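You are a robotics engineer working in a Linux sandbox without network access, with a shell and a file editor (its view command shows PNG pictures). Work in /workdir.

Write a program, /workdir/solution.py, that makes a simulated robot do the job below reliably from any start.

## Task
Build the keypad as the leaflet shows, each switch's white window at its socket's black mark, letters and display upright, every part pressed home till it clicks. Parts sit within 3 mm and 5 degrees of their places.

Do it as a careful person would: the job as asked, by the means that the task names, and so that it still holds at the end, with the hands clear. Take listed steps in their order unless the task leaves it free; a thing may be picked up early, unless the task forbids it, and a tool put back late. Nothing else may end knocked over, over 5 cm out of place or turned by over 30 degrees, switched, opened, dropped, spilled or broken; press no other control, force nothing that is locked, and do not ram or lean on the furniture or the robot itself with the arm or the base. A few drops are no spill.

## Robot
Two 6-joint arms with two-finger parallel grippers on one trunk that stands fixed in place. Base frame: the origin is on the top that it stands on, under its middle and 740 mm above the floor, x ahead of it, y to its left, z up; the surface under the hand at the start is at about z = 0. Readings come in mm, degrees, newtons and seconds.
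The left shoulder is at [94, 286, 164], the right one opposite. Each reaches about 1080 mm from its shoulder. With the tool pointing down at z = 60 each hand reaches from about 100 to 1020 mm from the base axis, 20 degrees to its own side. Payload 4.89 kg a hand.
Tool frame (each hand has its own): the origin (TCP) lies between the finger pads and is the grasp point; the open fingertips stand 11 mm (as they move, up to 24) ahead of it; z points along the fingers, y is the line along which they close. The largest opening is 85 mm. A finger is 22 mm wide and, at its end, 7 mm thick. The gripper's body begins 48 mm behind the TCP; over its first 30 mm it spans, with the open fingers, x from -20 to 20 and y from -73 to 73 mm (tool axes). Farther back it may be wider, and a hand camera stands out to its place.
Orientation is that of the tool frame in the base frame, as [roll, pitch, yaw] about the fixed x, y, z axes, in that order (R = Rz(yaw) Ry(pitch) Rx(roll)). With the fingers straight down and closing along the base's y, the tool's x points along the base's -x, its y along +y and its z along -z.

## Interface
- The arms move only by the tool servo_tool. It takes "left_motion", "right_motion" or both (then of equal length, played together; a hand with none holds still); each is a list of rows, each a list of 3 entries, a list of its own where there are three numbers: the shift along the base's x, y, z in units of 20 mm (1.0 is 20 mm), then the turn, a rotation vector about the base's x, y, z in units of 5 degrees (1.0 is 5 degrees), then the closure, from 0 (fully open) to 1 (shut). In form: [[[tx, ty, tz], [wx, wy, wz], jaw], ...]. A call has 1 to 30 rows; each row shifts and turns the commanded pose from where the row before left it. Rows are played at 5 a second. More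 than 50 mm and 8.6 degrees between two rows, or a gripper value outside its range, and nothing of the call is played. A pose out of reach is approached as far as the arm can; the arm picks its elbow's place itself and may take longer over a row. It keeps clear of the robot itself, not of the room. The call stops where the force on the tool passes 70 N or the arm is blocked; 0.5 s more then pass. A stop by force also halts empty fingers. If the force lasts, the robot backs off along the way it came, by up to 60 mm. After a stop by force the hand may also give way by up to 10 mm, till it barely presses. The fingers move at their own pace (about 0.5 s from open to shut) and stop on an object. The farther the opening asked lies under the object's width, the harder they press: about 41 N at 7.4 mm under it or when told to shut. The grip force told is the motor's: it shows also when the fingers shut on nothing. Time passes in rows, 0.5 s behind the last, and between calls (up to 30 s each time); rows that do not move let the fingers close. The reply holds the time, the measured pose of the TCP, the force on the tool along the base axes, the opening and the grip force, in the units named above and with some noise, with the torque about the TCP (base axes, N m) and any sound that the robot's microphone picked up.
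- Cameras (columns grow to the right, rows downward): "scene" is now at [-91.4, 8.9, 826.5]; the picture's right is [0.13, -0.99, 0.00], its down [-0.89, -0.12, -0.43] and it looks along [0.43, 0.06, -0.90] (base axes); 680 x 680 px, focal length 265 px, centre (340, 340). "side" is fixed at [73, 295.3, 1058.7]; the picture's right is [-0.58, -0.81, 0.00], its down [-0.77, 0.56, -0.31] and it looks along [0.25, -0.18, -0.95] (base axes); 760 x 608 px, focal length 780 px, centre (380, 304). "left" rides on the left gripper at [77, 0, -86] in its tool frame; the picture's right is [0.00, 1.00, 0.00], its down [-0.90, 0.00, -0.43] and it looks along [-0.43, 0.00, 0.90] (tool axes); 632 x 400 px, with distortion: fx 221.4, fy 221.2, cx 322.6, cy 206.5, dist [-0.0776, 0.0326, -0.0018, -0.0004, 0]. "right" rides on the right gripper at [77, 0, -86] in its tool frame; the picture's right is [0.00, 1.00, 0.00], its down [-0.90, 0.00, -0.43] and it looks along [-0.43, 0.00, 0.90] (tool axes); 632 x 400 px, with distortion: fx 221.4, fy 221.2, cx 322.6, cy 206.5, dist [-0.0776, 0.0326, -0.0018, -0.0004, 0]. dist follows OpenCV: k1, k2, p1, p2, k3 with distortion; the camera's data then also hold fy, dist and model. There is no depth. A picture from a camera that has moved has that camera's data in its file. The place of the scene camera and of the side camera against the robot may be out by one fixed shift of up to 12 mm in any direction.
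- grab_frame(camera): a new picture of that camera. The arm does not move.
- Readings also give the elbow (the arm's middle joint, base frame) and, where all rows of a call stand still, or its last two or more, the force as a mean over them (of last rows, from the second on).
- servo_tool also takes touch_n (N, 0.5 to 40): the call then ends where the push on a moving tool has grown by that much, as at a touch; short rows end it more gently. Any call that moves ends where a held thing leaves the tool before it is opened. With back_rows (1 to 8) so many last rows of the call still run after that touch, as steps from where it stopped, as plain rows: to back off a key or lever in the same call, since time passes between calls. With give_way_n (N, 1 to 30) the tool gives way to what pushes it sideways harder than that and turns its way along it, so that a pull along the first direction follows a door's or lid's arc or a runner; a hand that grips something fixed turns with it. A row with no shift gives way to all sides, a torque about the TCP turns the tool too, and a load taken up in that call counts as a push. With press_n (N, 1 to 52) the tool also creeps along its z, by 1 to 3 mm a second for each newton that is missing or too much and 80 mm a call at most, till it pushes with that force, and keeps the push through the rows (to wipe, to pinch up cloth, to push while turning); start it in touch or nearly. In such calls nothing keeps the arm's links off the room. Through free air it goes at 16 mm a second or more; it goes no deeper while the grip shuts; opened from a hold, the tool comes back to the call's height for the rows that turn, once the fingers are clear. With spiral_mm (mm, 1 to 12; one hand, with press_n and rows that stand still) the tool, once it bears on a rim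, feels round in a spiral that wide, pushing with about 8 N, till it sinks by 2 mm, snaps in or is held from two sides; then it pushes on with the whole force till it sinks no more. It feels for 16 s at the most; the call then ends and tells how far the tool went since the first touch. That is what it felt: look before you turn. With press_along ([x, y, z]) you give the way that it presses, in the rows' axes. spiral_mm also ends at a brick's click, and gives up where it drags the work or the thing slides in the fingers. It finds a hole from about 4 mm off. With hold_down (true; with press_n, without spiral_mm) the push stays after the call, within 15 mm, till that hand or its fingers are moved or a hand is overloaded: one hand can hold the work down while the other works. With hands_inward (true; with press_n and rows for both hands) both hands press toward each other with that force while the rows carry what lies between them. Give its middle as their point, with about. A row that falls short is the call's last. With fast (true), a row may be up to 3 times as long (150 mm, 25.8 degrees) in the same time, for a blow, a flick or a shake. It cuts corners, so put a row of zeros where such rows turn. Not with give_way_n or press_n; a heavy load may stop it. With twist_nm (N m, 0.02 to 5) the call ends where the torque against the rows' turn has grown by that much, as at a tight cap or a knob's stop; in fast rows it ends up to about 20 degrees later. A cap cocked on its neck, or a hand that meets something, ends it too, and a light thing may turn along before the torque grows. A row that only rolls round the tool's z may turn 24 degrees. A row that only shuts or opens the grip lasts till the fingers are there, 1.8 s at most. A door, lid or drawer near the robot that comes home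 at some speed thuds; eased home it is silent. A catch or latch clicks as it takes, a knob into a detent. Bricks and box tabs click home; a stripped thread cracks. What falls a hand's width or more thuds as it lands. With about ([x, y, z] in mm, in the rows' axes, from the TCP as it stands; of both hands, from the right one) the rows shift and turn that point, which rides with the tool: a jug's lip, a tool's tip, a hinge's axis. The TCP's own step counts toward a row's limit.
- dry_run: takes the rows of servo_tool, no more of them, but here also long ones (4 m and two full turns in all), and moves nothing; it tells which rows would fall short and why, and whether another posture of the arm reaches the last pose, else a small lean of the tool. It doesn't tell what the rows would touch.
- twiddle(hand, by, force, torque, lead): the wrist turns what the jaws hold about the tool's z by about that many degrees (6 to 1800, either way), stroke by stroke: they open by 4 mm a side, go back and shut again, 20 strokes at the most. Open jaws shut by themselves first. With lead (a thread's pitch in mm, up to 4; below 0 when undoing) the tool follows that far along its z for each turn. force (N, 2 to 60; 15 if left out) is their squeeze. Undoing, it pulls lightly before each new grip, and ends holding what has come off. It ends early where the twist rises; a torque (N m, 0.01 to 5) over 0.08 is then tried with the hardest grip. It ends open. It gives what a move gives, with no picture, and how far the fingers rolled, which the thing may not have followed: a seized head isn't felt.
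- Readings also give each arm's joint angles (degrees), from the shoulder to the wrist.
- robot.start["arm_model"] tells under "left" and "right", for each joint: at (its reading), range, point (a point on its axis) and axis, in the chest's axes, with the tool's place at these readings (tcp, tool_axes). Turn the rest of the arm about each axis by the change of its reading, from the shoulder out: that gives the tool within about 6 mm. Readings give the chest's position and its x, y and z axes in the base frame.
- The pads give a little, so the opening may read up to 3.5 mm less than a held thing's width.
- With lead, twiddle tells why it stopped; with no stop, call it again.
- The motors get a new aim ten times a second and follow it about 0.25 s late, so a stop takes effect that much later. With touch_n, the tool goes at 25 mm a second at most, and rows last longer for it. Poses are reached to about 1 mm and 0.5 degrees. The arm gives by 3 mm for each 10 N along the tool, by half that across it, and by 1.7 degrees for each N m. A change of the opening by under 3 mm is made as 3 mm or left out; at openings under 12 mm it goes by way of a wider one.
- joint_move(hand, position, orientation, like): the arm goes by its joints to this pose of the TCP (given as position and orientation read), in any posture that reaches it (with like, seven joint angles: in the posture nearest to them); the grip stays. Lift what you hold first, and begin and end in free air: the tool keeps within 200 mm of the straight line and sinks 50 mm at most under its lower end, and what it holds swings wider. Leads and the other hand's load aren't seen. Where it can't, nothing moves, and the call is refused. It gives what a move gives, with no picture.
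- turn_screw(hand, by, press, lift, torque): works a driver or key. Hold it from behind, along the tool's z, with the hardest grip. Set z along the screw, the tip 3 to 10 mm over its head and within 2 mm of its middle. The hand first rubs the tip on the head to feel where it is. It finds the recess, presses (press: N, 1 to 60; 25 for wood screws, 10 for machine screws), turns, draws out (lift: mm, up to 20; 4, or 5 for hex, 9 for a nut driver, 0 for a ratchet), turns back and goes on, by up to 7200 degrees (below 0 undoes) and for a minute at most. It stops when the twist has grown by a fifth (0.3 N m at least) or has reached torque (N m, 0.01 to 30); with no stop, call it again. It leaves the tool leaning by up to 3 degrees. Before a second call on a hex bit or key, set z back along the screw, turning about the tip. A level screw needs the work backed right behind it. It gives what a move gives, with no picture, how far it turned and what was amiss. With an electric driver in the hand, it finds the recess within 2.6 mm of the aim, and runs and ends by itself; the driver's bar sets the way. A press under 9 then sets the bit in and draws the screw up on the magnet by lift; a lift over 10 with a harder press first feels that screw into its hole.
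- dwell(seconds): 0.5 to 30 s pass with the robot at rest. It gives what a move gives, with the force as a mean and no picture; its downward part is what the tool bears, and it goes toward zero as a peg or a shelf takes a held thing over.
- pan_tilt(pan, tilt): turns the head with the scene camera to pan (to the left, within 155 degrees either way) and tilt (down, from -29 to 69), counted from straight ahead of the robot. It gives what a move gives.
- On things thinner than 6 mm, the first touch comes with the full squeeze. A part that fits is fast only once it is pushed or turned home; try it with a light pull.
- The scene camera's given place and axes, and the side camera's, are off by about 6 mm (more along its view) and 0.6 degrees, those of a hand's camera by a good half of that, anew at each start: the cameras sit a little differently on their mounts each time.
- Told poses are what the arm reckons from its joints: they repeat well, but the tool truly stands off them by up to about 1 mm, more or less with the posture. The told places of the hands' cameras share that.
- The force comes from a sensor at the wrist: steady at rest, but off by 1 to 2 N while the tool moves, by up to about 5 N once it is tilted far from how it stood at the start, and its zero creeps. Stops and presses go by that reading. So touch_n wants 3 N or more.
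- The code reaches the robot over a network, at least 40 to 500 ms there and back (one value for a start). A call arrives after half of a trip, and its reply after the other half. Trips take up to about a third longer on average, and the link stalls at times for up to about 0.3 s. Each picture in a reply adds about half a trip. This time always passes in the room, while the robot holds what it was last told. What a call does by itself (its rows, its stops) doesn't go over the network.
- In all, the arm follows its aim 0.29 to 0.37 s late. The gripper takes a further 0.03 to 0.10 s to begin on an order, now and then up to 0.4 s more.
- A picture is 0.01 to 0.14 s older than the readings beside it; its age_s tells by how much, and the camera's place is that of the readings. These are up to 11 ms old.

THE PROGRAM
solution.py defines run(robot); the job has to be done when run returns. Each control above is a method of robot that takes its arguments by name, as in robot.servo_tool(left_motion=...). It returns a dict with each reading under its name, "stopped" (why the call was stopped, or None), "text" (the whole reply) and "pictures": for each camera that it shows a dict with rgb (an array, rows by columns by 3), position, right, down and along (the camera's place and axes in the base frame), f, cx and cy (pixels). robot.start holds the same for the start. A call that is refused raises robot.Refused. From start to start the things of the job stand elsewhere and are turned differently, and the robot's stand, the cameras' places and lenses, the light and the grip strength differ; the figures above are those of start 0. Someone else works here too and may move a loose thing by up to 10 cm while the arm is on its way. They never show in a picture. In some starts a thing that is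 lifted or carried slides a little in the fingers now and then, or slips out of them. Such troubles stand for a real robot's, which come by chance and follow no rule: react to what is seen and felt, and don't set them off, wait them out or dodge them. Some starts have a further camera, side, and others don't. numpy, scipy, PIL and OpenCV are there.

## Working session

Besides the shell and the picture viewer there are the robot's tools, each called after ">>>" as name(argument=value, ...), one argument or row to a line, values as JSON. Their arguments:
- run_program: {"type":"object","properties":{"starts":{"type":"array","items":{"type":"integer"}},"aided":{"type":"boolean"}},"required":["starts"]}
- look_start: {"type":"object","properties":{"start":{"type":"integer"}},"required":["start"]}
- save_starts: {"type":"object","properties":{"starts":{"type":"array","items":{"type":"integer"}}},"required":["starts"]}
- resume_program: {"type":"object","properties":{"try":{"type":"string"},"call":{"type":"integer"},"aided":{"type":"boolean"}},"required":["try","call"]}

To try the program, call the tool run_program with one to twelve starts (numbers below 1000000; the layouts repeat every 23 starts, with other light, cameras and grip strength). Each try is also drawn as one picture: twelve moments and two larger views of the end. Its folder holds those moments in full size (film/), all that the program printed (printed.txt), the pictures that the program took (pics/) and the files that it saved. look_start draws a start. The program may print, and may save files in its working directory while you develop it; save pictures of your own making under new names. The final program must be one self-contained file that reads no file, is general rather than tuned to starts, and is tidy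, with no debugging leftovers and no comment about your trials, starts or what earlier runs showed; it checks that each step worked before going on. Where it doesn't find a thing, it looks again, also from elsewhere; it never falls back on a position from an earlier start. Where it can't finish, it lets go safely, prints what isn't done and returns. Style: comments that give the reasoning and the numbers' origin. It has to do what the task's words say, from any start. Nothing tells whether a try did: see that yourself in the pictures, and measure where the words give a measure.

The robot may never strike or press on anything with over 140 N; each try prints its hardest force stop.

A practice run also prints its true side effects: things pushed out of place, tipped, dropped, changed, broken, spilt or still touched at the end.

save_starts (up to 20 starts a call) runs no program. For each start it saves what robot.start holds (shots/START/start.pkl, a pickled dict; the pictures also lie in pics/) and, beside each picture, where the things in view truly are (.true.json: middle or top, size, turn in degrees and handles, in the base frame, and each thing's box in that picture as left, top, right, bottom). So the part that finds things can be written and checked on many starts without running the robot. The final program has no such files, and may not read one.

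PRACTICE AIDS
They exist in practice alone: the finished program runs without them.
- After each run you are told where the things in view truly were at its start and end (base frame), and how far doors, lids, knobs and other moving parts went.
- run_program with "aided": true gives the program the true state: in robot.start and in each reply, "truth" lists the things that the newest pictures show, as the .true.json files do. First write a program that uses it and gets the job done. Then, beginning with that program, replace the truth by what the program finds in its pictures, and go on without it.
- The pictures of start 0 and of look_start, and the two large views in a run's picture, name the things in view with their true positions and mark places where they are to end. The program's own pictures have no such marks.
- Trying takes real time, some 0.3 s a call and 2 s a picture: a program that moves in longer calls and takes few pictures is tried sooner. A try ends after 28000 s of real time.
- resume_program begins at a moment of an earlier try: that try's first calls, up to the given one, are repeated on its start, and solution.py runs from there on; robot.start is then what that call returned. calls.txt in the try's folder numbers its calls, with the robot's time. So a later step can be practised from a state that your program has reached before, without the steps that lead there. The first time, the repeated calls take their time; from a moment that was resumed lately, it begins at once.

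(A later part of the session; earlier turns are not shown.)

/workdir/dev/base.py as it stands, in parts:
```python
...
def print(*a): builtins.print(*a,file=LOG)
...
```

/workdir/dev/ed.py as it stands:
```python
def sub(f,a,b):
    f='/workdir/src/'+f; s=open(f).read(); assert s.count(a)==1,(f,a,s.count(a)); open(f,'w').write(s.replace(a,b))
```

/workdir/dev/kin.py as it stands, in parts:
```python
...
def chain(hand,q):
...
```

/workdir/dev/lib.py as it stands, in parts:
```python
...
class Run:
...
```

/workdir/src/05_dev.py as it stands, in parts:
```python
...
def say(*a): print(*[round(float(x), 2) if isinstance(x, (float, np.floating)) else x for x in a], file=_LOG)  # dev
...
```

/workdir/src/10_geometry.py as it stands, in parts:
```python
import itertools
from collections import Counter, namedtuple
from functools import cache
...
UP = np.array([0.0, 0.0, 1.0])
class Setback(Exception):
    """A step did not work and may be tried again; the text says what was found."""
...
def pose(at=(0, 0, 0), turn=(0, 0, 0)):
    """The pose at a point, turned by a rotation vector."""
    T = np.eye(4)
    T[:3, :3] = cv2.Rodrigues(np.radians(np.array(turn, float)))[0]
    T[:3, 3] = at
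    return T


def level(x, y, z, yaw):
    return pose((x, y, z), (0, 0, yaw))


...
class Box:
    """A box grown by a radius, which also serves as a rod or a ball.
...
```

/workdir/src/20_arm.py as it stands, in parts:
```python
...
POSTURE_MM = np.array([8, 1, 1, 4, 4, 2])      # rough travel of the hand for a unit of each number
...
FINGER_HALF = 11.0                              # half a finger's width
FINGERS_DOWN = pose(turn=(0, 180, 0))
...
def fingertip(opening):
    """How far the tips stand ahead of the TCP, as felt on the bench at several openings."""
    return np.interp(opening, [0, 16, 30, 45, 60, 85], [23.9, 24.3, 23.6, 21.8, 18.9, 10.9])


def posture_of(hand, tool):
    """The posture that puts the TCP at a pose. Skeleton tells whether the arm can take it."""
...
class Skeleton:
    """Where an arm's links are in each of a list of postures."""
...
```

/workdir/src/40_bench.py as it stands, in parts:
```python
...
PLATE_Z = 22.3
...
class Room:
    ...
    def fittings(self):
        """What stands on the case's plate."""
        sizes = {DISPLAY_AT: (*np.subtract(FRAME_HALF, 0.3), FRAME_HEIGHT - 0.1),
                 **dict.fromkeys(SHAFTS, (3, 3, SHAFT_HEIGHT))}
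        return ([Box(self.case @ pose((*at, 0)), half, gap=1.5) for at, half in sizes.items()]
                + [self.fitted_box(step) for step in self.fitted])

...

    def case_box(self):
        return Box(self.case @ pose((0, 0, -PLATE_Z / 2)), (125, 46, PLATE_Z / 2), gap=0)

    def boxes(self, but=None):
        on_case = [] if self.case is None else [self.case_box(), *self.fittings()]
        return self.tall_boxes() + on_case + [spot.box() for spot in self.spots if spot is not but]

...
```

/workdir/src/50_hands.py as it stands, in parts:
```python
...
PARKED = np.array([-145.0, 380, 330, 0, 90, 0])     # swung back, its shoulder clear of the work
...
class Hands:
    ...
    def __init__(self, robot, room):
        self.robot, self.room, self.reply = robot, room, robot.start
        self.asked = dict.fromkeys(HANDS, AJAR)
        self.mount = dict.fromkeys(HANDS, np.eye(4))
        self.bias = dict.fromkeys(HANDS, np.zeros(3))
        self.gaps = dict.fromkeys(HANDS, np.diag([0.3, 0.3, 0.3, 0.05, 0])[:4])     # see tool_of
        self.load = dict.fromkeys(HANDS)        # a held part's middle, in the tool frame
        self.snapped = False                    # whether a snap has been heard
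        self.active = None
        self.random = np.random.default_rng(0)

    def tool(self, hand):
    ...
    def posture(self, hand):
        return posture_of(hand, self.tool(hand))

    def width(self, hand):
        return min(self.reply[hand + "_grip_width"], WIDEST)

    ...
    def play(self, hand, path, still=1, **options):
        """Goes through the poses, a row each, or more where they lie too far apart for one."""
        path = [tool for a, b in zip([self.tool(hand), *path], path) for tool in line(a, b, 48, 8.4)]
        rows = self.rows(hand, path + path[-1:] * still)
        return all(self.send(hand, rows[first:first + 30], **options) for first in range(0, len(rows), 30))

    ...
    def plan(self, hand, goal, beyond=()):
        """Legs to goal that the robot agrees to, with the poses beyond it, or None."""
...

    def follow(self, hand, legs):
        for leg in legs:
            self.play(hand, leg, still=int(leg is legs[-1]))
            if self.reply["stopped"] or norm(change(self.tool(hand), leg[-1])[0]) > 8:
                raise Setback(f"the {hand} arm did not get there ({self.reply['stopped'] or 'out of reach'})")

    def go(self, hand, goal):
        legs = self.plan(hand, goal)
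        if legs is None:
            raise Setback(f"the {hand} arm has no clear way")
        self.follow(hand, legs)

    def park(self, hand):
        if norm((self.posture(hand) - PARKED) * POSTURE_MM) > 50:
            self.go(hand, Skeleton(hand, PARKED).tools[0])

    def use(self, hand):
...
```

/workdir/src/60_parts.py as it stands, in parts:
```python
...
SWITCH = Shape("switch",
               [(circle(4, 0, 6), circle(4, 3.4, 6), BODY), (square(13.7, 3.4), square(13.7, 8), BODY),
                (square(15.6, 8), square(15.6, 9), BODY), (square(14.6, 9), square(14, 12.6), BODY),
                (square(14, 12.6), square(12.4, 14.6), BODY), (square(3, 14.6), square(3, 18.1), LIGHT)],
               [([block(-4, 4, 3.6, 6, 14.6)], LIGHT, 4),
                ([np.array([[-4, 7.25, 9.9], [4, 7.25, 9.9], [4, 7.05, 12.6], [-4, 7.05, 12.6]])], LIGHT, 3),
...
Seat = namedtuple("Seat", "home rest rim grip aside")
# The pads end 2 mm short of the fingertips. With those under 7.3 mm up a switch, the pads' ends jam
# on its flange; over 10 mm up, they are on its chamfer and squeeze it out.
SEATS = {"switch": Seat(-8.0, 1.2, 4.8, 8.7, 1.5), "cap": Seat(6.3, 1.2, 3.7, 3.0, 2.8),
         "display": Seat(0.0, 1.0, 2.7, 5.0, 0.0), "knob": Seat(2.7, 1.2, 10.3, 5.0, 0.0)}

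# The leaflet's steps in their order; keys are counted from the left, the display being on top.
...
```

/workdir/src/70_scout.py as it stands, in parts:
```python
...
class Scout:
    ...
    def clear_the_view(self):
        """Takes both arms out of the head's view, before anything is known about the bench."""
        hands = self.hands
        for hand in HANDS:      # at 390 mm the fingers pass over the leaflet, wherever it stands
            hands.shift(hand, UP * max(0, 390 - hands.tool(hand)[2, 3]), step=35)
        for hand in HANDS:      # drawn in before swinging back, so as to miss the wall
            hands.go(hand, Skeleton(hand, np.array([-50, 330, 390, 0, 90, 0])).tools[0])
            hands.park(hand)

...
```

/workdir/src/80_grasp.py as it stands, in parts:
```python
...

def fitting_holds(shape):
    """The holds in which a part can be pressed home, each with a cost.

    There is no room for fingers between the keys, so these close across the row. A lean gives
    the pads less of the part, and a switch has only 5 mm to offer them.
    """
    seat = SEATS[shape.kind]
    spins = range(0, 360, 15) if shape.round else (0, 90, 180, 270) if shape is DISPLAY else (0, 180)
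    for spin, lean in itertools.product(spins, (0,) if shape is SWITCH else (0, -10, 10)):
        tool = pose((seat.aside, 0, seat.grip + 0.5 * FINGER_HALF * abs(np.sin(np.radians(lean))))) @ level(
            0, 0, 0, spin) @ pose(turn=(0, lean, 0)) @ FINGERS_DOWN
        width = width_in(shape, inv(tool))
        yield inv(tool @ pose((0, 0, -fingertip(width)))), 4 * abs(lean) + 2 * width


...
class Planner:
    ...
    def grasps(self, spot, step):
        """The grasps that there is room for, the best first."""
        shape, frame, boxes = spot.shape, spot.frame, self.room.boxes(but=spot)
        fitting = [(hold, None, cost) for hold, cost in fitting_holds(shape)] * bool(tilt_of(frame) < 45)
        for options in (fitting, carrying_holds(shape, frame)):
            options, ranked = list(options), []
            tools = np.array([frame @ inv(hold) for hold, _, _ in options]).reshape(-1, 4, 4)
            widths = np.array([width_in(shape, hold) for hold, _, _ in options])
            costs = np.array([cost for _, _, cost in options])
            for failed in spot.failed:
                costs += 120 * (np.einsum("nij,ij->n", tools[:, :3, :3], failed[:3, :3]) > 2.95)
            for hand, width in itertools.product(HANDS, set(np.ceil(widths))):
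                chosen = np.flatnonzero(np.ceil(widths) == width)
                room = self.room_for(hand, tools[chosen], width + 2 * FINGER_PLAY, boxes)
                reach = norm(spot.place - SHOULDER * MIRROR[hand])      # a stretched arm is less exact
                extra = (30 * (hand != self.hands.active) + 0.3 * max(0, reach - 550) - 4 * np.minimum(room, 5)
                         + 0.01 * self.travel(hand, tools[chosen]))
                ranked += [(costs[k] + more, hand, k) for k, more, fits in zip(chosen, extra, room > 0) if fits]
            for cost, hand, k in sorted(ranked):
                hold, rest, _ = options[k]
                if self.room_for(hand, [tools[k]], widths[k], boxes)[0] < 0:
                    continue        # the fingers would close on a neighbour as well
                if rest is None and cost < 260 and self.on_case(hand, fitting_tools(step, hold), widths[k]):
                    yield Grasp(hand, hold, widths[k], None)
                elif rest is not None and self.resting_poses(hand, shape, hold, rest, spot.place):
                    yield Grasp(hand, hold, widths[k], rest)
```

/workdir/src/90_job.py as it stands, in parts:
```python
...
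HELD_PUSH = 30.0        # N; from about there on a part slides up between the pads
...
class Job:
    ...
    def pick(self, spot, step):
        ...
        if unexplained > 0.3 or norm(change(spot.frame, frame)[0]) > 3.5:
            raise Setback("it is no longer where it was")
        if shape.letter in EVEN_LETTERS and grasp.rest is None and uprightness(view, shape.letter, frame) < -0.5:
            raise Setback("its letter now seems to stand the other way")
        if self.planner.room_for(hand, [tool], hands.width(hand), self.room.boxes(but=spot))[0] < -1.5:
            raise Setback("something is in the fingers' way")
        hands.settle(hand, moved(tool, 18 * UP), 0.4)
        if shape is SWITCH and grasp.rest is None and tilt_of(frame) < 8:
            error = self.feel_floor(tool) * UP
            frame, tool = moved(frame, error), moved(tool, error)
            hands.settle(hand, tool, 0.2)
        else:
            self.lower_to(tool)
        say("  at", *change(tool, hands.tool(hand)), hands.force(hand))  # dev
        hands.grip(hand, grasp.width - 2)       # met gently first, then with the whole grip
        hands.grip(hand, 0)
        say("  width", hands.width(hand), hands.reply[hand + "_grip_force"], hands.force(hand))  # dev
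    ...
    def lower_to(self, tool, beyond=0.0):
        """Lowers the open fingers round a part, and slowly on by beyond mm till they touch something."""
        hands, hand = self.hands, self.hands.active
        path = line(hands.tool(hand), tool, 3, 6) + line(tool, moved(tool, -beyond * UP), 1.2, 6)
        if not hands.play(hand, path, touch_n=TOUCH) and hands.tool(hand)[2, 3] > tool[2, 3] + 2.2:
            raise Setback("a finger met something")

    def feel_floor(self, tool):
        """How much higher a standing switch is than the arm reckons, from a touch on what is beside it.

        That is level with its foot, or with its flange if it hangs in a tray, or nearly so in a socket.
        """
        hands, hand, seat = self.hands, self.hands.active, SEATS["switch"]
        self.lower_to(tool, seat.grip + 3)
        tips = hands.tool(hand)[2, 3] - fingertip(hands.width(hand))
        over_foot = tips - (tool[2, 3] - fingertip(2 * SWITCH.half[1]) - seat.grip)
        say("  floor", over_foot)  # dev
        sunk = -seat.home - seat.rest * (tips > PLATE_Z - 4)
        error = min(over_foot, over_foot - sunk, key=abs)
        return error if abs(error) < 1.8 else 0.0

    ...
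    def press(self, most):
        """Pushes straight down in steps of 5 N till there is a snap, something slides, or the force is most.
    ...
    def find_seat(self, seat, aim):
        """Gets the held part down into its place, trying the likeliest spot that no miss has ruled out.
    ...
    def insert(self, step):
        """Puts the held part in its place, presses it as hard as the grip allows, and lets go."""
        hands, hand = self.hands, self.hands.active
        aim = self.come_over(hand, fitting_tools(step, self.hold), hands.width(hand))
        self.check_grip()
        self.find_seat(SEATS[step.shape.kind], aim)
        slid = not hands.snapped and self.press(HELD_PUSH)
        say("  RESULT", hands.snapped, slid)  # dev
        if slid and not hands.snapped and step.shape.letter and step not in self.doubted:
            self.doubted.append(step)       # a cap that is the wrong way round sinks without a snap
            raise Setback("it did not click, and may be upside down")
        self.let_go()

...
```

```bash
cd /workdir/dev; cat > t10.py <<'E'
from lib import *
r=Run('024_start143')
for i in list(range(165,190))+list(range(235,r.n)):
    d=r.d['views'][i]
    if d['hand']: print(i,d['hand'],posture_of(d['hand'],d['tool']).round(),d['tool'][:3,3].round())
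E
python t10.py
```

```text
165 right [-19. 604. 283.  12.  36.  75.] [ 709. -293.  283.]
166 left [  95.  667.  263.  -30.  109. -150.] [ -63. -352.  263.]
167 left [  -4.  525.  186.  -14.   94. -164.] [651. 342. 186.]
168 left [-148.  167.  185.   10.  101.  -47.] [  1. 561. 185.]
169 left [ 55. 254. 186.  -1.  75.  95.] [ 49.  94. 186.]
170 left [-21. 406. 186.   2. 105. -81.] [456. 495. 186.]
171 left [-90. 305. 157.  31. 107. -26.] [125. 605. 157.]
172 right [  88.  676.  186.  -13.   97. -153.] [-16. 315. 186.]
173 right [-33. 351. 186.  -1. 105. -94.] [ 396. -555.  186.]
174 right [  -9.  537.  186.  -13.   98. -150.] [ 660. -417.  186.]
175 right [-68. 240. 158.  25. 115. -43.] [ 142. -547.  158.]
176 left [  88.  676.  186.  -13.   97. -153.] [ -15. -315.  186.]
177 right [  94.  782.  185.   -4.  104. -107.] [-68. 372. 185.]
178 right [ 72. 485. 186.  13.  97. -27.] [ 90.  21. 186.]
179 right [-127.  241.  158.   26.  115.  -41.] [  -0. -557.  158.]
180 right [ -4. 472. 186.   4.  75.  75.] [ 529. -261.  186.]
181 left [ 60. 743. 159.  -7.  56. 102.] [ 214. -379.  159.]
182 right [ 57. 687. 159.  -5.  56.  99.] [214. 319. 159.]
183 left [  87.  723.  297.  -15.   92. -173.] [ -29. -369.  297.]
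184 left [ 45. 375. 157.  26.  66.  39.] [ 90.  60. 157.]
185 right [  87.  721.  298.  -15.   92. -173.] [-29. 368. 298.]
186 right [ 11. 495.  63. -11. 118.  68.] [ 583. -299.   63.]
187 right [ -6. 332.  73. -47.  70. -17.] [ 579. -257.   73.]
188 right [  2. 507.  67.   0.  90. -31.] [ 562. -268.   67.]
189 right [  2. 508.  27.   0.  90. -31.] [ 562. -267.   27.]
235 right [   6.  567.  186.   -7.  104. -115.] [ 644. -285.  186.]
236 right [  26.  683.  409.  -14.   96. -155.] [678.  -0. 409.]
237 right [-19. 603. 282.  12.  36.  75.] [ 708. -293.  282.]
238 left [  95.  667.  262.  -30.  109. -150.] [ -63. -352.  262.]
239 left [-40. 326. 186.   2. 105. -80.] [350. 567. 186.]
240 left [ -21.  379.  185.  -15.   95. -162.] [511. 476. 185.]
241 left [-14. 610. 199.   3.  55.  85.] [708. 302. 199.]
242 left [ 52. 415. 186.   5.  76.  72.] [149. -12. 186.]
243 right [  88.  675.  186.  -14.   97. -153.] [-16. 315. 186.]
244 right [-44. 339. 187.   2. 105. -84.] [ 349. -597.  187.]
245 left [  88.  678.  186.  -13.   97. -153.] [ -15. -315.  186.]
246 right [  95.  666.  262.  -30.  109. -150.] [-64. 352. 262.]
247 right [ 45. 374. 158.  26.  66.  40.] [ 89. -60. 158.]
248 right [ 14. 557. 186.   6. 104. -66.] [ 560. -220.  186.]
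249 right [-126.  241.  157.   26.  115.  -41.] [  -0. -557.  157.]
250 right [ 56. 296. 188.   4.  76.  75.] [ 58. -79. 188.]
251 left [ 60. 743. 157.  -7.  56. 102.] [ 214. -379.  157.]
252 left [ 88. 269. 157.  34.  97. -10.] [-38. 282. 157.]
253 right [ 57. 688. 157.  -5.  56.  99.] [213. 320. 157.]
254 left [  87.  721.  298.  -15.   92. -173.] [ -29. -369.  298.]
255 left [  49.  649.   63.   30.   86. -172.] [292. -80.  63.]
256 left [ 42. 559.  63.   5.  60. -99.] [ 292. -131.   63.]
257 left [ 51. 572.  67.  -0.  90. -91.] [ 319. -107.   67.]
258 left [ 50. 570.  27.  -0.  90. -91.] [ 320. -107.   27.]
259 left [ 51. 572.  67.  -0.  90. -91.] [ 320. -107.   67.]
260 left [ 37. 385. 186. -11.  80. 138.] [301.  21. 186.]
261 right [ 13. 314.  62.  -1.  60. -87.] [ 314. -100.   62.]
262 right [  22.  422.   64.   28.   79. -161.] [ 282. -140.   64.]
263 right [ 43. 445.  69.  14. 113. -56.] [ 318. -126.   69.]
264 right [ 43. 446.  29.  15. 113. -56.] [ 318. -126.   29.]
265 right [ 43. 446.  69.  15. 113. -56.] [ 318. -126.   69.]
266 right [ 32. 252.  71. -32.  91.   2.] [ 312. -107.   71.]
267 right [ 29. 306.  63. -30.  84. -10.] [354. -75.  63.]
268 right [  19.  361.   64.    6.   61. -103.] [299. -70.  64.]
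269 right [ 31. 556.  68.  39.  89.   1.] [335. -94.  68.]
270 right [ 32. 555.  28.  39.  90.  -0.] [334. -95.  28.]
271 right [ 32. 556.  68.  39.  90.  -0.] [334. -95.  68.]
272 right [ 38. 261.  69. -37.  95.   6.] [312. -82.  69.]
273 right [ 33. 327.  63. -30.  87.  -6.] [355. -50.  63.]
274 right [ 23. 385.  64.   4.  61. -98.] [304. -43.  64.]
275 right [ 35. 418.  68.  -0.  90.   4.] [329. -72.  68.]
276 right [ 34. 419.  27.   0.  90.   3.] [329. -72.  27.]
277 right [ 35. 419.  67.   0.  90.   3.] [329. -73.  67.]
278 right [ 48. 464.  96.  -0.  90.  25.] [269.  16.  96.]
279 right [ 48. 463.  96.  -0.  90.  25.] [269.  15.  96.]
280 right [ 30. 456.  64. -12. 118.  67.] [ 484. -157.   64.]
281 right [ 26. 548.  64.  25. 106. 149.] [ 434. -164.   64.]
282 right [ 21. 470.  68.  -0.  90.  58.] [ 455. -130.   68.]
283 right [ 21. 471.  28.  -0.  90.  58.] [ 454. -129.   28.]
284 right [ 20. 471.  67.   0.  90.  58.] [ 454. -130.   67.]
285 right [ 36. 542. 186.  14.  86.  16.] [359. -13. 186.]
286 right [  32.  524.  192.    4.   87. -148.] [411. -29. 192.]
287 right [  39.  481.   63.   28.   81. -163.] [236. -54.  63.]
288 right [ 44. 333.  64. -30.  92.   3.] [300. -15.  64.]
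289 right [ 25. 350.  69.   0.  63.  90.] [274. -52.  69.]
290 right [ 25. 350.  29.   0.  63.  89.] [275. -51.  29.]
291 right [ 25. 350.  68.   0.  63.  89.] [274. -51.  68.]
292 right [ 40. 265.  70. -32.  96.   9.] [288. -82.  70.]
293 right [ 41. 331.  63. -28. 100.  18.] [337. -61.  63.]
294 right [ 48. 437.  64.  10. 119. 111.] [ 315. -111.   64.]
295 right [ 35. 558.  67.  39.  88.   3.] [311. -69.  67.]
296 right [ 35. 559.  28.  39.  88.   3.] [310. -68.  28.]
297 right [ 35. 558.  68.  39.  88.   3.] [311. -69.  68.]
298 right [ 41. 252.  69. -36.  96.   9.] [287. -82.  69.]
299 right [ 40. 330.  64. -28. 100.  18.] [337. -62.  64.]
300 right [ 48. 440.  64.  10. 119. 111.] [ 318. -109.   64.]
301 right [ 37. 401.  67.  -0.  90.  96.] [301. -71.  67.]
302 right [ 37. 401.  27.  -0.  90.  96.] [300. -71.  27.]
303 right [ 37. 401.  67.  -0.  90.  96.] [300. -71.  67.]
304 right [  47.  479.   96.   -0.   90. -156.] [288.  23.  96.]
305 right [  47.  478.   97.   -0.   90. -156.] [287.  22.  97.]
306 right [ 36. 187.  62.  14. 117. 119.] [ 156. -322.   62.]
307 right [ 25. 299.  71.  49. 102. 170.] [ 136. -294.   71.]
308 left [ 72. 696.  67.   0.  90. -94.] [ 146. -284.   67.]
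309 left [ 72. 696.  27.  -0.  90. -94.] [ 146. -284.   27.]
310 left [ 72. 696.  67.   0.  90. -95.] [ 147. -284.   67.]
311 left [ 44. 509. 208.  11.  80.  43.] [272. -29. 208.]
312 left [ 64. 440.  64. -25.  73. -32.] [ 114. -154.   64.]
313 left [  61.  536.   65.   15.   64. -123.] [  82. -114.   65.]
314 left [ 71. 645.  69.  26.  95.  -8.] [ 122. -126.   69.]
315 left [ 71. 648.  29.  27.  94.  -9.] [ 123. -127.   29.]
316 left [ 71. 647.  68.  27.  95.  -8.] [ 123. -127.   68.]
317 left [ 52. 399.  70. -32.  86.  -7.] [268. -88.  70.]
318 left [ 53. 464.  63. -30.  87.  -6.] [ 294. -135.   63.]
319 left [ 45. 522.  63.   3.  60. -96.] [ 243. -121.   63.]
320 left [ 55. 713.  67.  39.  93.  -3.] [ 282. -111.   67.]
321 left [ 55. 713.  28.  39.  93.  -4.] [ 282. -111.   28.]
322 left [ 55. 715.  67.  39.  93.  -3.] [ 282. -111.   67.]
323 left [ 51. 380.  68. -37.  85.  -7.] [268. -86.  68.]
324 left [ 53. 461.  64. -30.  86.  -6.] [ 294. -134.   64.]
325 left [ 45. 523.  64.   3.  60. -96.] [ 244. -123.   64.]
326 left [ 54. 550.  67.   0.  90. -96.] [ 273. -104.   67.]
327 left [ 54. 550.  27.   0.  90. -96.] [ 273. -103.   27.]
328 left [ 54. 549.  68.  -0.  90. -96.] [ 273. -103.   68.]
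329 left [ 41. 442.  94.   0.  90.  64.] [305.  30.  94.]
330 left [ 41. 438.  96.  -0.  90.  64.] [304.  31.  96.]
331 right [  10.  237.   65.   11.   62. -113.] [ 209. -142.   65.]
332 right [  22.  324.   64.   28.   79. -161.] [ 190. -175.   64.]
333 right [  29.  264.   69.   -0.   90. -166.] [ 229. -177.   69.]
334 right [  28.  264.   29.    0.   90. -166.] [ 229. -176.   29.]
335 right [  29.  264.   69.   -0.   90. -166.] [ 229. -177.   69.]
336 right [  2. 267.  63.   7. 119. 104.] [ 302. -397.   63.]
337 right [-13. 308.  63.  29.  96. 169.] [ 270. -358.   63.]
338 right [-18. 218.  70.   0.  90. 151.] [ 308. -359.   70.]
339 right [-17. 219.  29.   0.  90. 151.] [ 309. -358.   29.]
340 right [-18. 217.  69.   0.  90. 151.] [ 308. -359.   69.]
341 right [  63.  396.   94.   -0.   90. -110.] [121.  -6.  94.]
342 right [  63.  395.   94.   -0.   90. -110.] [121.  -6.  94.]
343 right [  17.  391.   63.   29.   82. -166.] [ 275. -180.   63.]
344 right [  5. 280.  63.   2.  60. -95.] [ 308. -141.   63.]
345 right [  32.  242.  186.  -13.   98. -149.] [ 258. -180.  186.]
346 right [  6. 139. 192.  -1.  85. -74.] [ 187. -252.  192.]
347 right [ 28. 237.  63. -11.  62. -69.] [186. -70.  63.]
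348 right [  35.  355.   64.   26.   74. -149.] [ 154. -109.   64.]
349 right [ 48. 482.  68.  39.  95.  -7.] [199. -99.  68.]
350 right [ 48. 484.  27.  39.  95.  -7.] [200. -99.  27.]
351 right [ 48. 483.  68.  39.  95.  -7.] [ 200. -100.   68.]
352 right [ 64. 335.  70.   2. 119.  94.] [ 188. -118.   70.]
353 right [ 55. 329.  67.   3. 120.  96.] [ 230. -150.   67.]
354 right [ 45. 389.  63.  29.  98. 167.] [ 179. -154.   63.]
355 right [ 47. 358.  74.  -0.  90. -33.] [205. -65.  74.]
356 right [  29.  320.   66.   21.   68. -135.] [ 160. -106.   66.]
357 right [  21.  308.   70.   17.   69. -130.] [ 205. -126.   70.]
358 right [  21.  309.   29.   17.   69. -130.] [ 207. -126.   29.]
359 right [  21.  310.   70.   17.   69. -130.] [ 206. -126.   70.]
360 right [ 36. 455.  68.  40.  86.   5.] [ 211. -119.   68.]
361 right [ 52. 374.  66.  21. 112. 136.] [ 206. -163.   66.]
362 right [ 53. 273.  64. -20. 114.  49.] [ 242. -121.   64.]
363 right [ 40. 302.  70.   0.  90.  49.] [ 203. -122.   70.]
364 right [ 41. 301.  29.  -0.  90.  49.] [ 203. -123.   29.]
365 right [ 40. 300.  69.  -0.  90.  49.] [ 203. -124.   69.]
366 right [ 56. 445. 186.  11. 101. -43.] [211. -39. 186.]
367 right [ 49. 303.  63. -21. 112.  45.] [ 278. -102.   63.]
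368 right [ 50. 410.  64.  20. 113. 134.] [ 245. -140.   64.]
369 right [ 39. 341.  70.   0.  90. 141.] [ 239. -102.   70.]
370 right [ 39. 339.  29.  -0.  90. 141.] [ 239. -102.   29.]
371 right [ 39. 341.  69.   0.  90. 141.] [ 239. -101.   69.]
372 right [ 50. 530.  94.  -0.  90. 146.] [302.  72.  94.]
373 right [ 50. 530.  93.  -0.  90. 147.] [303.  71.  93.]
```

```bash
cd /workdir/dev; cat t9.py; python t9.py | cut -c1-200; grep -h "SETBACK" ../runs/02[0-4]*/log.txt | sed 's/(.*//' | sort | uniq -c | sort -rn
```

```text
from lib import *
import re,os
for d in sorted(glob.glob('/workdir/runs/02[134]_*')):
    L=open(d+'/log.txt').read().splitlines(); r=None
    for k,l in enumerate(L):
        if l.startswith('== '): step=l[7:].split(' t ')[0]
        if l.startswith('SETBACK') and ('left the tool' in l or 'slipped' in l):
            r=r or Run(os.path.basename(d))
            pics=[(j,int(x.split()[1])) for j,x in enumerate(L) if x.startswith('  pic')]
            a=[i for j,i in pics if j<k][-1]; b=[i for j,i in pics if j>k]
            w=[x for x in L[:k] if x.startswith('  width')][-1].split()[1:3]
            g=[x for x in L[:k] if x.startswith('  grasp')][-1].split()[-1]
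            Ta=r.d['views'][a]['truth']; tool=r.d['views'][a]['tool']
            held=min(Ta,key=lambda t:norm(np.array(t['centre'])-tool[:3,3]))
            new=None
            for i in b[:30]:
                for t in r.d['views'][i]['truth']:
                    if t['name']==held['name'] and all(norm(np.array(t['centre'])-u['centre'])>3 for j in range(max(1,a-40),a+1) for u in r.d['views'][j]['truth'] or [] if u['name']==t['name'] and u['centre'][2]<36): new=new or t
            row=re.search(r'row (\d+)',l)
            print(d[-12:],step,w,g,'from',held['centre'],'row',row and row[1],'case',r.d['views'][a]['case'][:2,3].round(),'->',new and (new['centre'],new['tilt']))
021_start104 pink switch ['14.3', '36.0'] None from [278.0, 237.0, 53.0] row 18 case [183. -50.] -> ([240.0, 104.0, 8.0], 101)
/021_start79 pink cap ['17.0', '30.6'] None from [526.0, -400.0, 47.0] row 21 case [140.  21.] -> ([161.0, -21.0, 35.0], 0)
023_start116 blue switch ['14.4', '44.0'] None from [269.0, 207.0, 48.0] row 15 case [345.  14.] -> ([361.0, 77.0, 26.0], 81)
023_start116 pink switch ['13.9', '43.5'] None from [224.0, 150.0, 49.0] row 8 case [346.  14.] -> ([315.0, 149.0, 8.0], 101)
023_start119 green switch ['14.4', '43.3'] None from [351.0, -125.0, 49.0] row 8 case [284. 169.] -> ([422.0, 4.0, 8.0], 77)
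023_start127 white cap ['17.1', '36.6'] None from [251.0, -155.0, 74.0] row 10 case [221. -98.] -> ([403.0, -271.0, 6.0], 180)
023_start134 red switch ['14.4', '38.5'] None from [510.0, 39.0, 49.0] row 5 case [247. -69.] -> ([413.0, -79.0, 8.0], 101)
023_start134 pink switch ['14.4', '38.9'] None from [168.0, -49.0, 64.0] row None case [248. -68.] -> ([167.0, -49.0, 26.0], 22)
023_start137 teal switch ['14.4', '44.3'] None from [219.0, 118.0, 49.0] row 10 case [354. -30.] -> ([335.0, -111.0, 26.0], 94)
024_start141 orange cap ['17.2', '41.5'] None from [295.0, 20.0, 34.0] row 14 case [214.   3.] -> None
024_start143 pink cap ['17.3', '36.7'] None from [446.0, 14.0, 45.0] row 12 case [220.  15.] -> ([-340.0, -63.0, -734.0], 0)
024_start144 pink switch ['14.3', '39.1'] None from [476.0, 374.0, 49.0] row 11 case [338.  53.] -> ([478.0, 249.0, 8.0], 101)
024_start144 pink switch ['14.3', '38.2'] None from [475.0, 376.0, 49.0] row 5 case [338.  53.] -> ([434.0, 324.0, 8.0], 101)
024_start144 pink switch ['14.3', '40.0'] None from [475.0, 375.0, 49.0] row 1 case [338.  53.] -> ([470.0, 375.0, 8.0], 32)
024_start145 red switch ['14.5', '38.9'] None from [424.0, 208.0, 48.0] row 14 case [228.  91.] -> ([272.0, 119.0, 30.0], 77)
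024_start145 green switch ['14.5', '40.8'] None from [471.0, 422.0, 49.0] row 6 case [228.  91.] -> ([555.0, 510.0, 8.0], 101)
     63 SETBACK test drop
     54 SETBACK the fingers have no room round it
     47 SETBACK the left arm has no clear way
     15 SETBACK the right arm has no clear way
     11 SETBACK the left arm did not get there 
     11 SETBACK the fingers did not close on it squarely
     10 SETBACK it does not go into its place
      9 SETBACK it is no longer where it was
      6 SETBACK a finger met something
      5 SETBACK the right arm did not get there 
      5 SETBACK it slipped out of the fingers
      5 SETBACK it did not click
      3 SETBACK2 the arm has no way there
      3 SETBACK something is in the fingers' way
      2 SETBACK0 the left camera had too few views of the case
      1 SETBACK2 the right arm did not get there 
```

View /workdir/start0/pics/000_side.png

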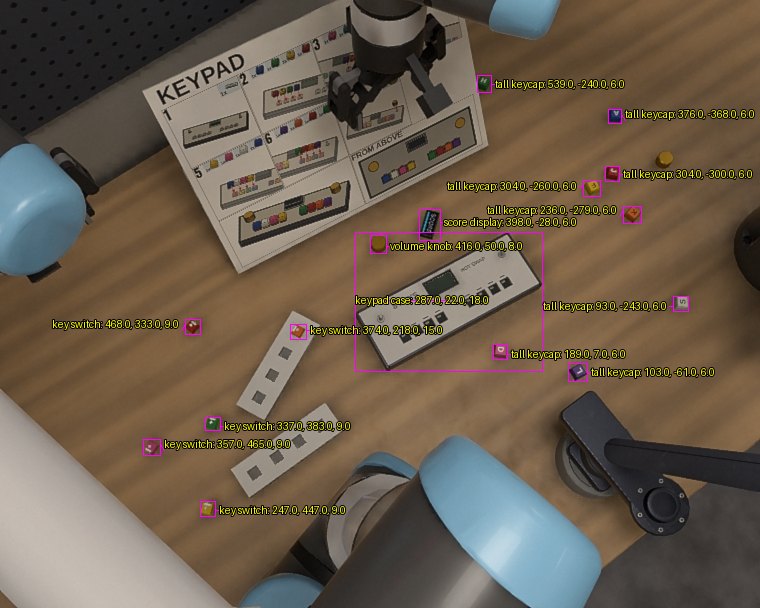

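```bash
cd /workdir; for f in runs/02[0134]*/log.txt; do awk '/^== /{s=$0; sub(/^== the /,"",s); sub(/ t .*/,"",s); n=split(s,a," "); k=a[n]} /RESULT2/{print k,$2} /RESULT /{print k,"inhand",$2,$3}' $f; done | sort | uniq -c; grep -h -B12 "RESULT2" runs/023_start116/log.txt | head -60 | cut -c1-150; cat dev/exp_drop.py
```

```text
      2 cap False
      3 cap True
      8 cap inhand 1 False
     16 cap inhand 1 True
      5 cap inhand False False
     55 cap inhand True False
    171 cap inhand True True
     11 display True
      3 display inhand 1 True
     11 display inhand False False
      6 display inhand True False
      9 display inhand True True
      1 knob 1
     25 knob True
      1 knob inhand 0 True
      2 knob inhand 1 False
      3 knob inhand 1 True
      1 knob inhand False False
     24 knob inhand False True
      3 knob inhand True False
     29 knob inhand True True
      1 switch 0
      1 switch 1
      2 switch False
      8 switch True
      1 switch inhand 0 False
      1 switch inhand 0 True
     15 switch inhand 1 False
     27 switch inhand 1 True
     10 switch inhand False False
      2 switch inhand False True
     45 switch inhand True False
    185 switch inhand True True
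  pic 178 left call 966
   case -0.33 -0.19 0.14 -0.05 share 0.87
  touch [0.4 0.2 0.6] [-0.  -0.  -0.1] [-0.1 -0.8  2. ]
    push [ 0.1 -0.1 -0.1] [-0.8  0.9  4.8] 0.0 False
    push [ 0.2 -0.1 -0.2] [-1.9  2.  10.1] 0.0 False
    push [ 0.  -0.2 -0.3] [-0.8  3.  15.1] 0.0 False
    push [ 0.   0.  -0.3] [-1.1  1.5 19.9] 0.0 False
    push [ 0.1  0.  -0.4] [-2.5  2.1 24.8] 0.0 False
    push [ 0.1  0.  -0.5] [-3.7  3.  30.4] 0.0 False
    push [ 0.   0.1 -0.5] [-1.7  0.8 31.9] 0.0 False
      ! 980 ['heard: snap']
    push [-0.3  0.2 -1.5] [-1.5  4.8 37.8] 0.0 True
  RESULT2 True

# experiment: drop parts on purpose, to exercise the recovery
_insert, _fit, _dropped = Job.insert, Job.fit, set()
def _drop_insert(self, step):
    hands, hand = self.hands, self.hands.active
    rng = _KEEP.setdefault('rng', np.random.default_rng(int(abs(self.room.case[0, 3]) * 1000)))
    p = {"switch": 0.25, "cap": 0.5, "display": 1, "knob": 0.6}[step.shape.kind]
    if step.name not in _dropped:
        _dropped.add(step.name)
        if rng.uniform() < p:
            here, there = hands.tool(hand)[:3, 3], self.room.home(step)[:3, 3]
            for _ in range(200):
                s = rng.uniform(0.9, 1.05) if step.shape is SWITCH or rng.uniform() < 0.25 else rng.uniform(0, 0.8)
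                at = here + s * (there - here); at[2] = rng.uniform(75, 110)
                lean = rng.uniform(0, 25) if step.shape is SWITCH else rng.uniform(35, 80)
                tool = level(*at, rng.uniform(0, 360)) @ pose(turn=(0, lean, 0)) @ FINGERS_DOWN
                if hands.room_at(hand, [posture_of(hand, tool)], 40)[0] > 8 and (legs := hands.plan(hand, tool)):
                    hands.follow(hand, legs); say("TESTDROP", step.name, at, lean)
                    hands.grip(hand, hands.width(hand) + 14); hands.grip(hand, 0)
                    raise Setback("test drop")
    _insert(self, step)
def _fit_on(self, step):
    try: _fit(self, step)
    except DeadEnd as e: say("GAVEUP", e)
Job.insert, Job.fit = _drop_insert, _fit_on
```

```bash
cd /workdir; for f in runs/02[34]*/log.txt; do awk '/^== /{s=$0; sub(/^== the /,"",s); sub(/ t .*/,"",s); n=split(s,a," "); k=a[n]} /tried/{h=$NF} /RESULT /{if(k=="switch")printf "%s ", h} /  rim /{if(k=="switch")printf "[rim %s] ", $2}' $f; echo; done; grep -h "floor" runs/02[34]*/log.txt | awk '{printf "%s ", $2}'
```

```text
[rim 5.33] 1.33 [rim 5.65] 1.85 1.41 1.26 -0.12 1.11 0.15 1.43 
1.26 1.23 0.58 1.28 0.67 [rim 4.66] 1.06 0.54 1.09 
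2.03 0.53 1.39 [rim 4.41] 0.61 1.55 [rim 5.05] 1.35 1.99 1.43 
0.84 0.92 1.39 1.5 0.58 1.36 0.6 0.86 
0.73 [rim 5.05] 1.15 [rim 4.98] 1.28 [rim 4.97] 1.37 1.0 1.17 0.96 [rim 5.17] 1.07 
0.58 1.48 0.51 1.08 [rim 5.06] 1.36 1.49 1.29 [rim 4.55] 0.75 
1.28 [rim 5.22] 1.42 1.85 0.1 1.54 1.27 1.11 [rim 4.97] 1.27 

1.75 1.06 1.19 1.15 0.96 0.57 0.71 [rim 9.84] 0.15 
0.57 0.95 0.58 1.37 1.16 0.77 1.28 [rim 4.93] 1.03 
[rim 4.63] 0.93 0.61 0.92 0.71 0.99 0.74 1.28 2.39 
0.89 1.32 2.11 1.74 1.46 1.17 1.16 0.98 
1.17 [rim 5.25] 1.45 1.17 [rim 4.87] 1.07 1.13 0.72 0.56 1.22 
0.99 [rim 4.7] 1.3 1.64 1.8 1.45 1.18 0.12 [rim 4.99] 1.29 
0.81 1.91 [rim 5.22] 1.32 1.03 1.01 1.19 1.28 [rim 5.13] 0.49 
[rim 5.55] 1.85 1.14 1.28 1.25 [rim 4.04] 0.54 1.5 0.52 1.43 
1.1 [rim 5.01] 1.41 1.3 [rim 5.22] 1.82 [rim 4.68] 1.18 [rim 4.95] 1.15 [rim 4.91] 1.01 1.95 
0.88 0.8 1.44 1.43 1.26 0.87 [rim 4.74] 1.04 1.17 
1.41 1.68 1.31 0.77 1.28 2.04 1.51 [rim 5.51] 1.91 
0.91 0.7 1.11 1.4 1.0 [rim 4.69] 0.89 0.62 1.37 
0.31 -0.07 0.31 -0.03 0.02 -1.06 0.06 -1.0 -0.28 -0.45 -0.32 -0.4 -0.09 -0.39 0.12 -0.55 0.04 0.7 7.48 0.45 7.36 0.64 0.63 0.52 0.49 0.0 7.74 0.22 0.1 7.84 0.0 7.81 -0.02 -0.4 -0.29 0.09 8.09 0.11 0.13 7.85 8.27 -0.32 0.07 -0.17 -0.07 -0.07 0.03 -0.16 7.93 9.07 0.8 0.67 -0.7 0.76 0.74 0.88 2.99 -0.15 -0.21 -0.42 -0.18 -0.29 -0.29 -0.2 7.79 -0.37 0.18 8.04 0.25 0.24 -0.05 7.91 -0.79 0.01 7.46 7.45 -0.26 -0.14 -0.27 7.82 0.03 0.15 -0.64 -0.5 0.34 0.15 0.23 8.11 0.08 -0.02 -0.62 0.16 0.04 -0.08 0.08 0.35 0.14 0.11 0.04 -0.28 0.25 0.28 -0.48 7.8 0.37 0.26 0.32 0.3 -0.44 0.21 -0.87 8.32 -0.76 0.21 0.29 0.07 0.27 8.08 0.18 0.61 -0.3 -0.25 0.52 -0.44 0.24 -0.33 0.42 8.07 0.03 0.06 0.29 -0.37 -0.02 -0.01 -0.01 0.11 7.99 0.42 7.63 0.1 0.22 0.25 0.32 0.23 0.15 0.24 0.54 0.34 0.75 0.7 0.8 0.68 0.59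 0.4 0.03 0.92 0.83 8.31 0.82 0.02 -0.45 -0.11 -0.03 -0.02 -0.1 0.1 0.01 -0.08 7.9 
```

```bash
cd /workdir/dev; cp -r ../src ../tmp/src_before_025; python - <<'E'
from ed import sub
# 1. case sides
sub('40_bench.py','''    def case_box(self):
        return Box(self.case @ pose((0, 0, -PLATE_Z / 2)), (125, 46, PLATE_Z / 2), gap=0)
''','''    def case_box(self, wider=0):
        """Fingers may come down onto its plate, so it has no gap; its sides are made wider instead."""
        return Box(self.case @ pose((0, 0, -PLATE_Z / 2)), (125 + wider, 46 + wider, PLATE_Z / 2), gap=0)
''')
sub('40_bench.py','[self.case_box(), *self.fittings()]','[self.case_box(wider=2), *self.fittings()]')
# 2. way back
sub('10_geometry.py','from collections import Counter, namedtuple','from collections import Counter, deque, namedtuple')
sub('50_hands.py','''        self.active = None
        self.random''','''        self.active = None
        self.trail = deque(maxlen=3)            # the last ways through free air, each from its end back
        self.random''')
sub('50_hands.py','''    def follow(self, hand, legs):
        for leg in legs:
''','''    def follow(self, hand, legs):
        self.trail.append([self.tool(hand), *itertools.chain(*legs)][::-1])
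        for leg in legs:
''')
sub('50_hands.py','''    def go(self, hand, goal):
        legs = self.plan(hand, goal)
        if legs is None:
            raise Setback(f"the {hand} arm has no clear way")
        self.follow(hand, legs)

    def park(self, hand):
        if norm((self.posture(hand) - PARKED) * POSTURE_MM) > 50:
            self.go(hand, Skeleton(hand, PARKED).tools[0])
''','''    def go(self, hand, posture):
        """An arm that is boxed in first backs out the way it came."""
        while (legs := self.plan(hand, Skeleton(hand, posture).tools[0])) is None:
            if not self.trail:
                raise Setback(f"the {hand} arm has no clear way")
            say("    back out")  # dev
            self.play(hand, self.trail.pop())
        self.follow(hand, legs)
        self.trail.clear()

    def park(self, hand):
        if norm((self.posture(hand) - PARKED) * POSTURE_MM) > 50:
            self.go(hand, PARKED)
''')
sub('70_scout.py','hands.go(hand, Skeleton(hand, np.array([-50, 330, 390, 0, 90, 0])).tools[0])','hands.go(hand, np.array([-50, 330, 390, 0, 90, 0]))')
# 3. grips
sub('60_parts.py','''# The pads end 2 mm short of the fingertips. With those under 7.3 mm up a switch, the pads' ends jam
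# on its flange; over 10 mm up, they are on its chamfer and squeeze it out.
SEATS = {"switch": Seat(-8.0, 1.2, 4.8, 8.7, 1.5), "cap": Seat(6.3, 1.2, 3.7, 3.0, 2.8),
         "display": Seat(0.0, 1.0, 2.7, 5.0, 0.0), "knob": Seat(2.7, 1.2, 10.3, 5.0, 0.0)}
''','''SEATS = {"switch": Seat(-8.0, 1.2, 4.8, 5.3, 1.5), "cap": Seat(6.3, 1.2, 3.7, 1.8, 2.8),
         "display": Seat(0.0, 1.0, 2.7, 5.0, 0.0), "knob": Seat(2.7, 1.2, 10.3, 5.0, 0.0)}
# The pads end 2 mm short of the fingertips. With those under 6.3 mm up a switch, the pads hold its
# flange; up to 7.3 mm their ends jam on it; over 10 mm they are on its chamfer and squeeze it out.
# A switch that hangs by its flange, in a tray or a socket, has to be taken by the strip in between.
GRIP_OVER_FLANGE = 8.7
''')
sub('80_grasp.py','''def fitting_holds(shape):
    """The holds in which a part can be pressed home, each with a cost.

    There is no room for fingers between the keys, so these close across the row. A lean gives
    the pads less of the part, and a switch has only 5 mm to offer them.
    """
    seat = SEATS[shape.kind]
''','''def fitting_holds(shape, frame):
    """The holds in which a standing part can be put in its place, each with a cost.

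    There is no room for fingers between the keys, so these close across the row. A lean gives
    the pads less of the part, and a switch has none to spare.
    """
    seat = SEATS[shape.kind]
    grip = GRIP_OVER_FLANGE if shape is SWITCH and frame[2, 3] > 3 else seat.grip
''')
sub('80_grasp.py','''        tool = pose((seat.aside, 0, seat.grip + 0.5 * FINGER_HALF * abs(np.sin(np.radians(lean))))) @ level(
            0, 0, 0, spin) @ pose(turn=(0, lean, 0)) @ FINGERS_DOWN
''','''        height = grip + 0.8 * FINGER_HALF * abs(np.sin(np.radians(lean)))       # for the tips' lower corner
        tool = level(seat.aside, 0, height, spin) @ pose(turn=(0, lean, 0)) @ FINGERS_DOWN
''')
sub('80_grasp.py','in fitting_holds(shape)]','in fitting_holds(shape, frame)]')
sub('90_job.py','error = self.feel_floor(tool) * UP','error = self.feel_floor(tool, frame[2, 3]) * UP')
sub('90_job.py','''    def feel_floor(self, tool):
        """How much higher a standing switch is than the arm reckons, from a touch on what is beside it.
''','''    def feel_floor(self, tool, foot):
        """How much higher than foot a standing switch is, from a touch on what is beside it.
''')
sub('90_job.py','''        self.lower_to(tool, seat.grip + 3)
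        tips = hands.tool(hand)[2, 3] - fingertip(hands.width(hand))
        over_foot = tips - (tool[2, 3] - fingertip(2 * SWITCH.half[1]) - seat.grip)
''','''        reach = fingertip(hands.width(hand))
        self.lower_to(tool, tool[2, 3] - reach - foot + 3)
        tips = hands.tool(hand)[2, 3] - reach
        over_foot = tips - foot
''')
sub('90_job.py','''        """Puts the held part in its place, presses it as hard as the grip allows, and lets go."""
        hands, hand = self.hands, self.hands.active
''','''        """Puts the held part in its place, presses it as hard as the grip allows, and lets go.

        A switch that is held by its flange is only on its way in when the fingertips meet the plate.
        """
        hands, hand, seat = self.hands, self.hands.active, SEATS[step.shape.kind]
''')
sub('90_job.py','''        self.find_seat(SEATS[step.shape.kind], aim)
        slid = not hands.snapped and self.press(HELD_PUSH)
''','''        short = self.room.case[2, 3] - aim[2, 3] + fingertip(hands.width(hand))
        self.find_seat(seat._replace(rest=max(seat.rest, short)), aim)
        slid = short < seat.rest and not hands.snapped and self.press(HELD_PUSH)
''')
E
./build.sh; python t8.py | cut -c1-170 | tail -22
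```

```text
leaflet -2 ['r lean 14 w18.0 aside 4 depth 0.4 ->120', 'r lean 14 w18.0 aside 4 depth 0.4 ->120'] 3.0s
leaflet -5 ['r lean 27 w18.0 aside 0 depth -1.1 ->120', 'r lean 14 w18.0 aside 4 depth 0.4 ->120'] 3.0s
cap 100 0 ['r lean 39 w18.0 aside -0 depth -0.7 ->20', 'r lean 39 w18.0 aside 0 depth -0.7 ->20'] 3.7s
cap 180 0 ['r lean 27 w18.0 aside -0 depth -1.1 ->120', 'r lean 27 w18.0 aside 0 depth -1.1 ->120'] 3.4s
display 90 0 ['r lean 39 w20.0 aside -0 depth 4.5 ->20', 'r lean 39 w20.0 aside -0 depth 4.5 ->20'] 6.2s
display 90 90 ['r lean 39 w40.0 aside -0 depth 1.4 ->20', 'r lean 39 w40.0 aside -0 depth 1.4 ->20'] 3.8s
display 180 0 ['r lean 27 w40.0 aside 0 depth -1.1 ->110', 'r lean 39 w40.0 aside -4 depth -0.5 ->110'] 3.6s
display 180 90 ['r lean 27 w40.0 aside 0 depth -1.1 ->110', 'r lean 39 w40.0 aside -4 depth -0.5 ->110'] 3.8s
knob 90 0 ['r lean 50 w21.8 aside 4 depth 4.4 ->20', 'r lean 50 w21.8 aside -4 depth 4.4 ->20'] 5.0s
knob 180 0 ['r lean 39 w21.6 aside -4 depth 2.1 ->110', 'r lean 39 w21.6 aside -4 depth 2.1 ->110'] 9.8s
switch 32 0 ['r lean 14 w15.6 aside 0 depth 3.9 ->0', 'r lean 14 w15.6 aside -0 depth 3.9 ->0'] 4.1s
switch 77 0 ['r lean 39 w15.6 aside 0 depth -1.2 ->0', 'r lean 39 w15.6 aside -0 depth -1.2 ->0'] 3.7s
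switch 101 0 ['r lean 14 w15.6 aside -4 depth 1.8 ->32', 'r lean 27 w15.6 aside 0 depth -0.8 ->32'] 5.2s
switch 144 0 ['r lean 27 w15.6 aside 0 depth 1.8 ->101', 'r lean 27 w15.6 aside -0 depth 1.8 ->101'] 4.2s
own place 0 ['r lean 10 w18.0 aside -3 depth 2.2 ->None', 'r lean 10 w18.0 aside 3 depth 2.2 ->None'] 0.1s
own place 90 ['r lean 0 w18.0 aside 4 depth 4.1 ->0', 'r lean 0 w18.0 aside -4 depth 4.1 ->0'] 3.0s
own place 180 ['r lean 0 w18.0 aside -4 depth 4.1 ->0', 'r lean 0 w18.0 aside 4 depth 4.1 ->0'] 3.0s
diamond ['r lean 0 w18.3 aside -0 depth 0.4 ->88', 'r lean 0 w18.3 aside 0 depth 0.4 ->88'] 4.0s
head ['r lean 14 w15.6 aside -4 depth 0.4 ->144', 'r lean 14 w15.6 aside -4 depth 0.4 ->144'] 4.8s
own place 0 ['r lean 0 w15.6 aside -2 depth 0.4 ->None', 'r lean 0 w15.6 aside 2 depth 0.4 ->None'] 0.0s
own place 90 ['r lean 0 w15.6 aside -4 depth 0.4 ->0', 'r lean 0 w15.6 aside 4 depth 0.4 ->0'] 3.9s
own place 180 ['r lean 0 w15.6 aside -4 depth 0.4 ->0', 'r lean 0 w15.6 aside 4 depth 0.4 ->0'] 3.7s
```

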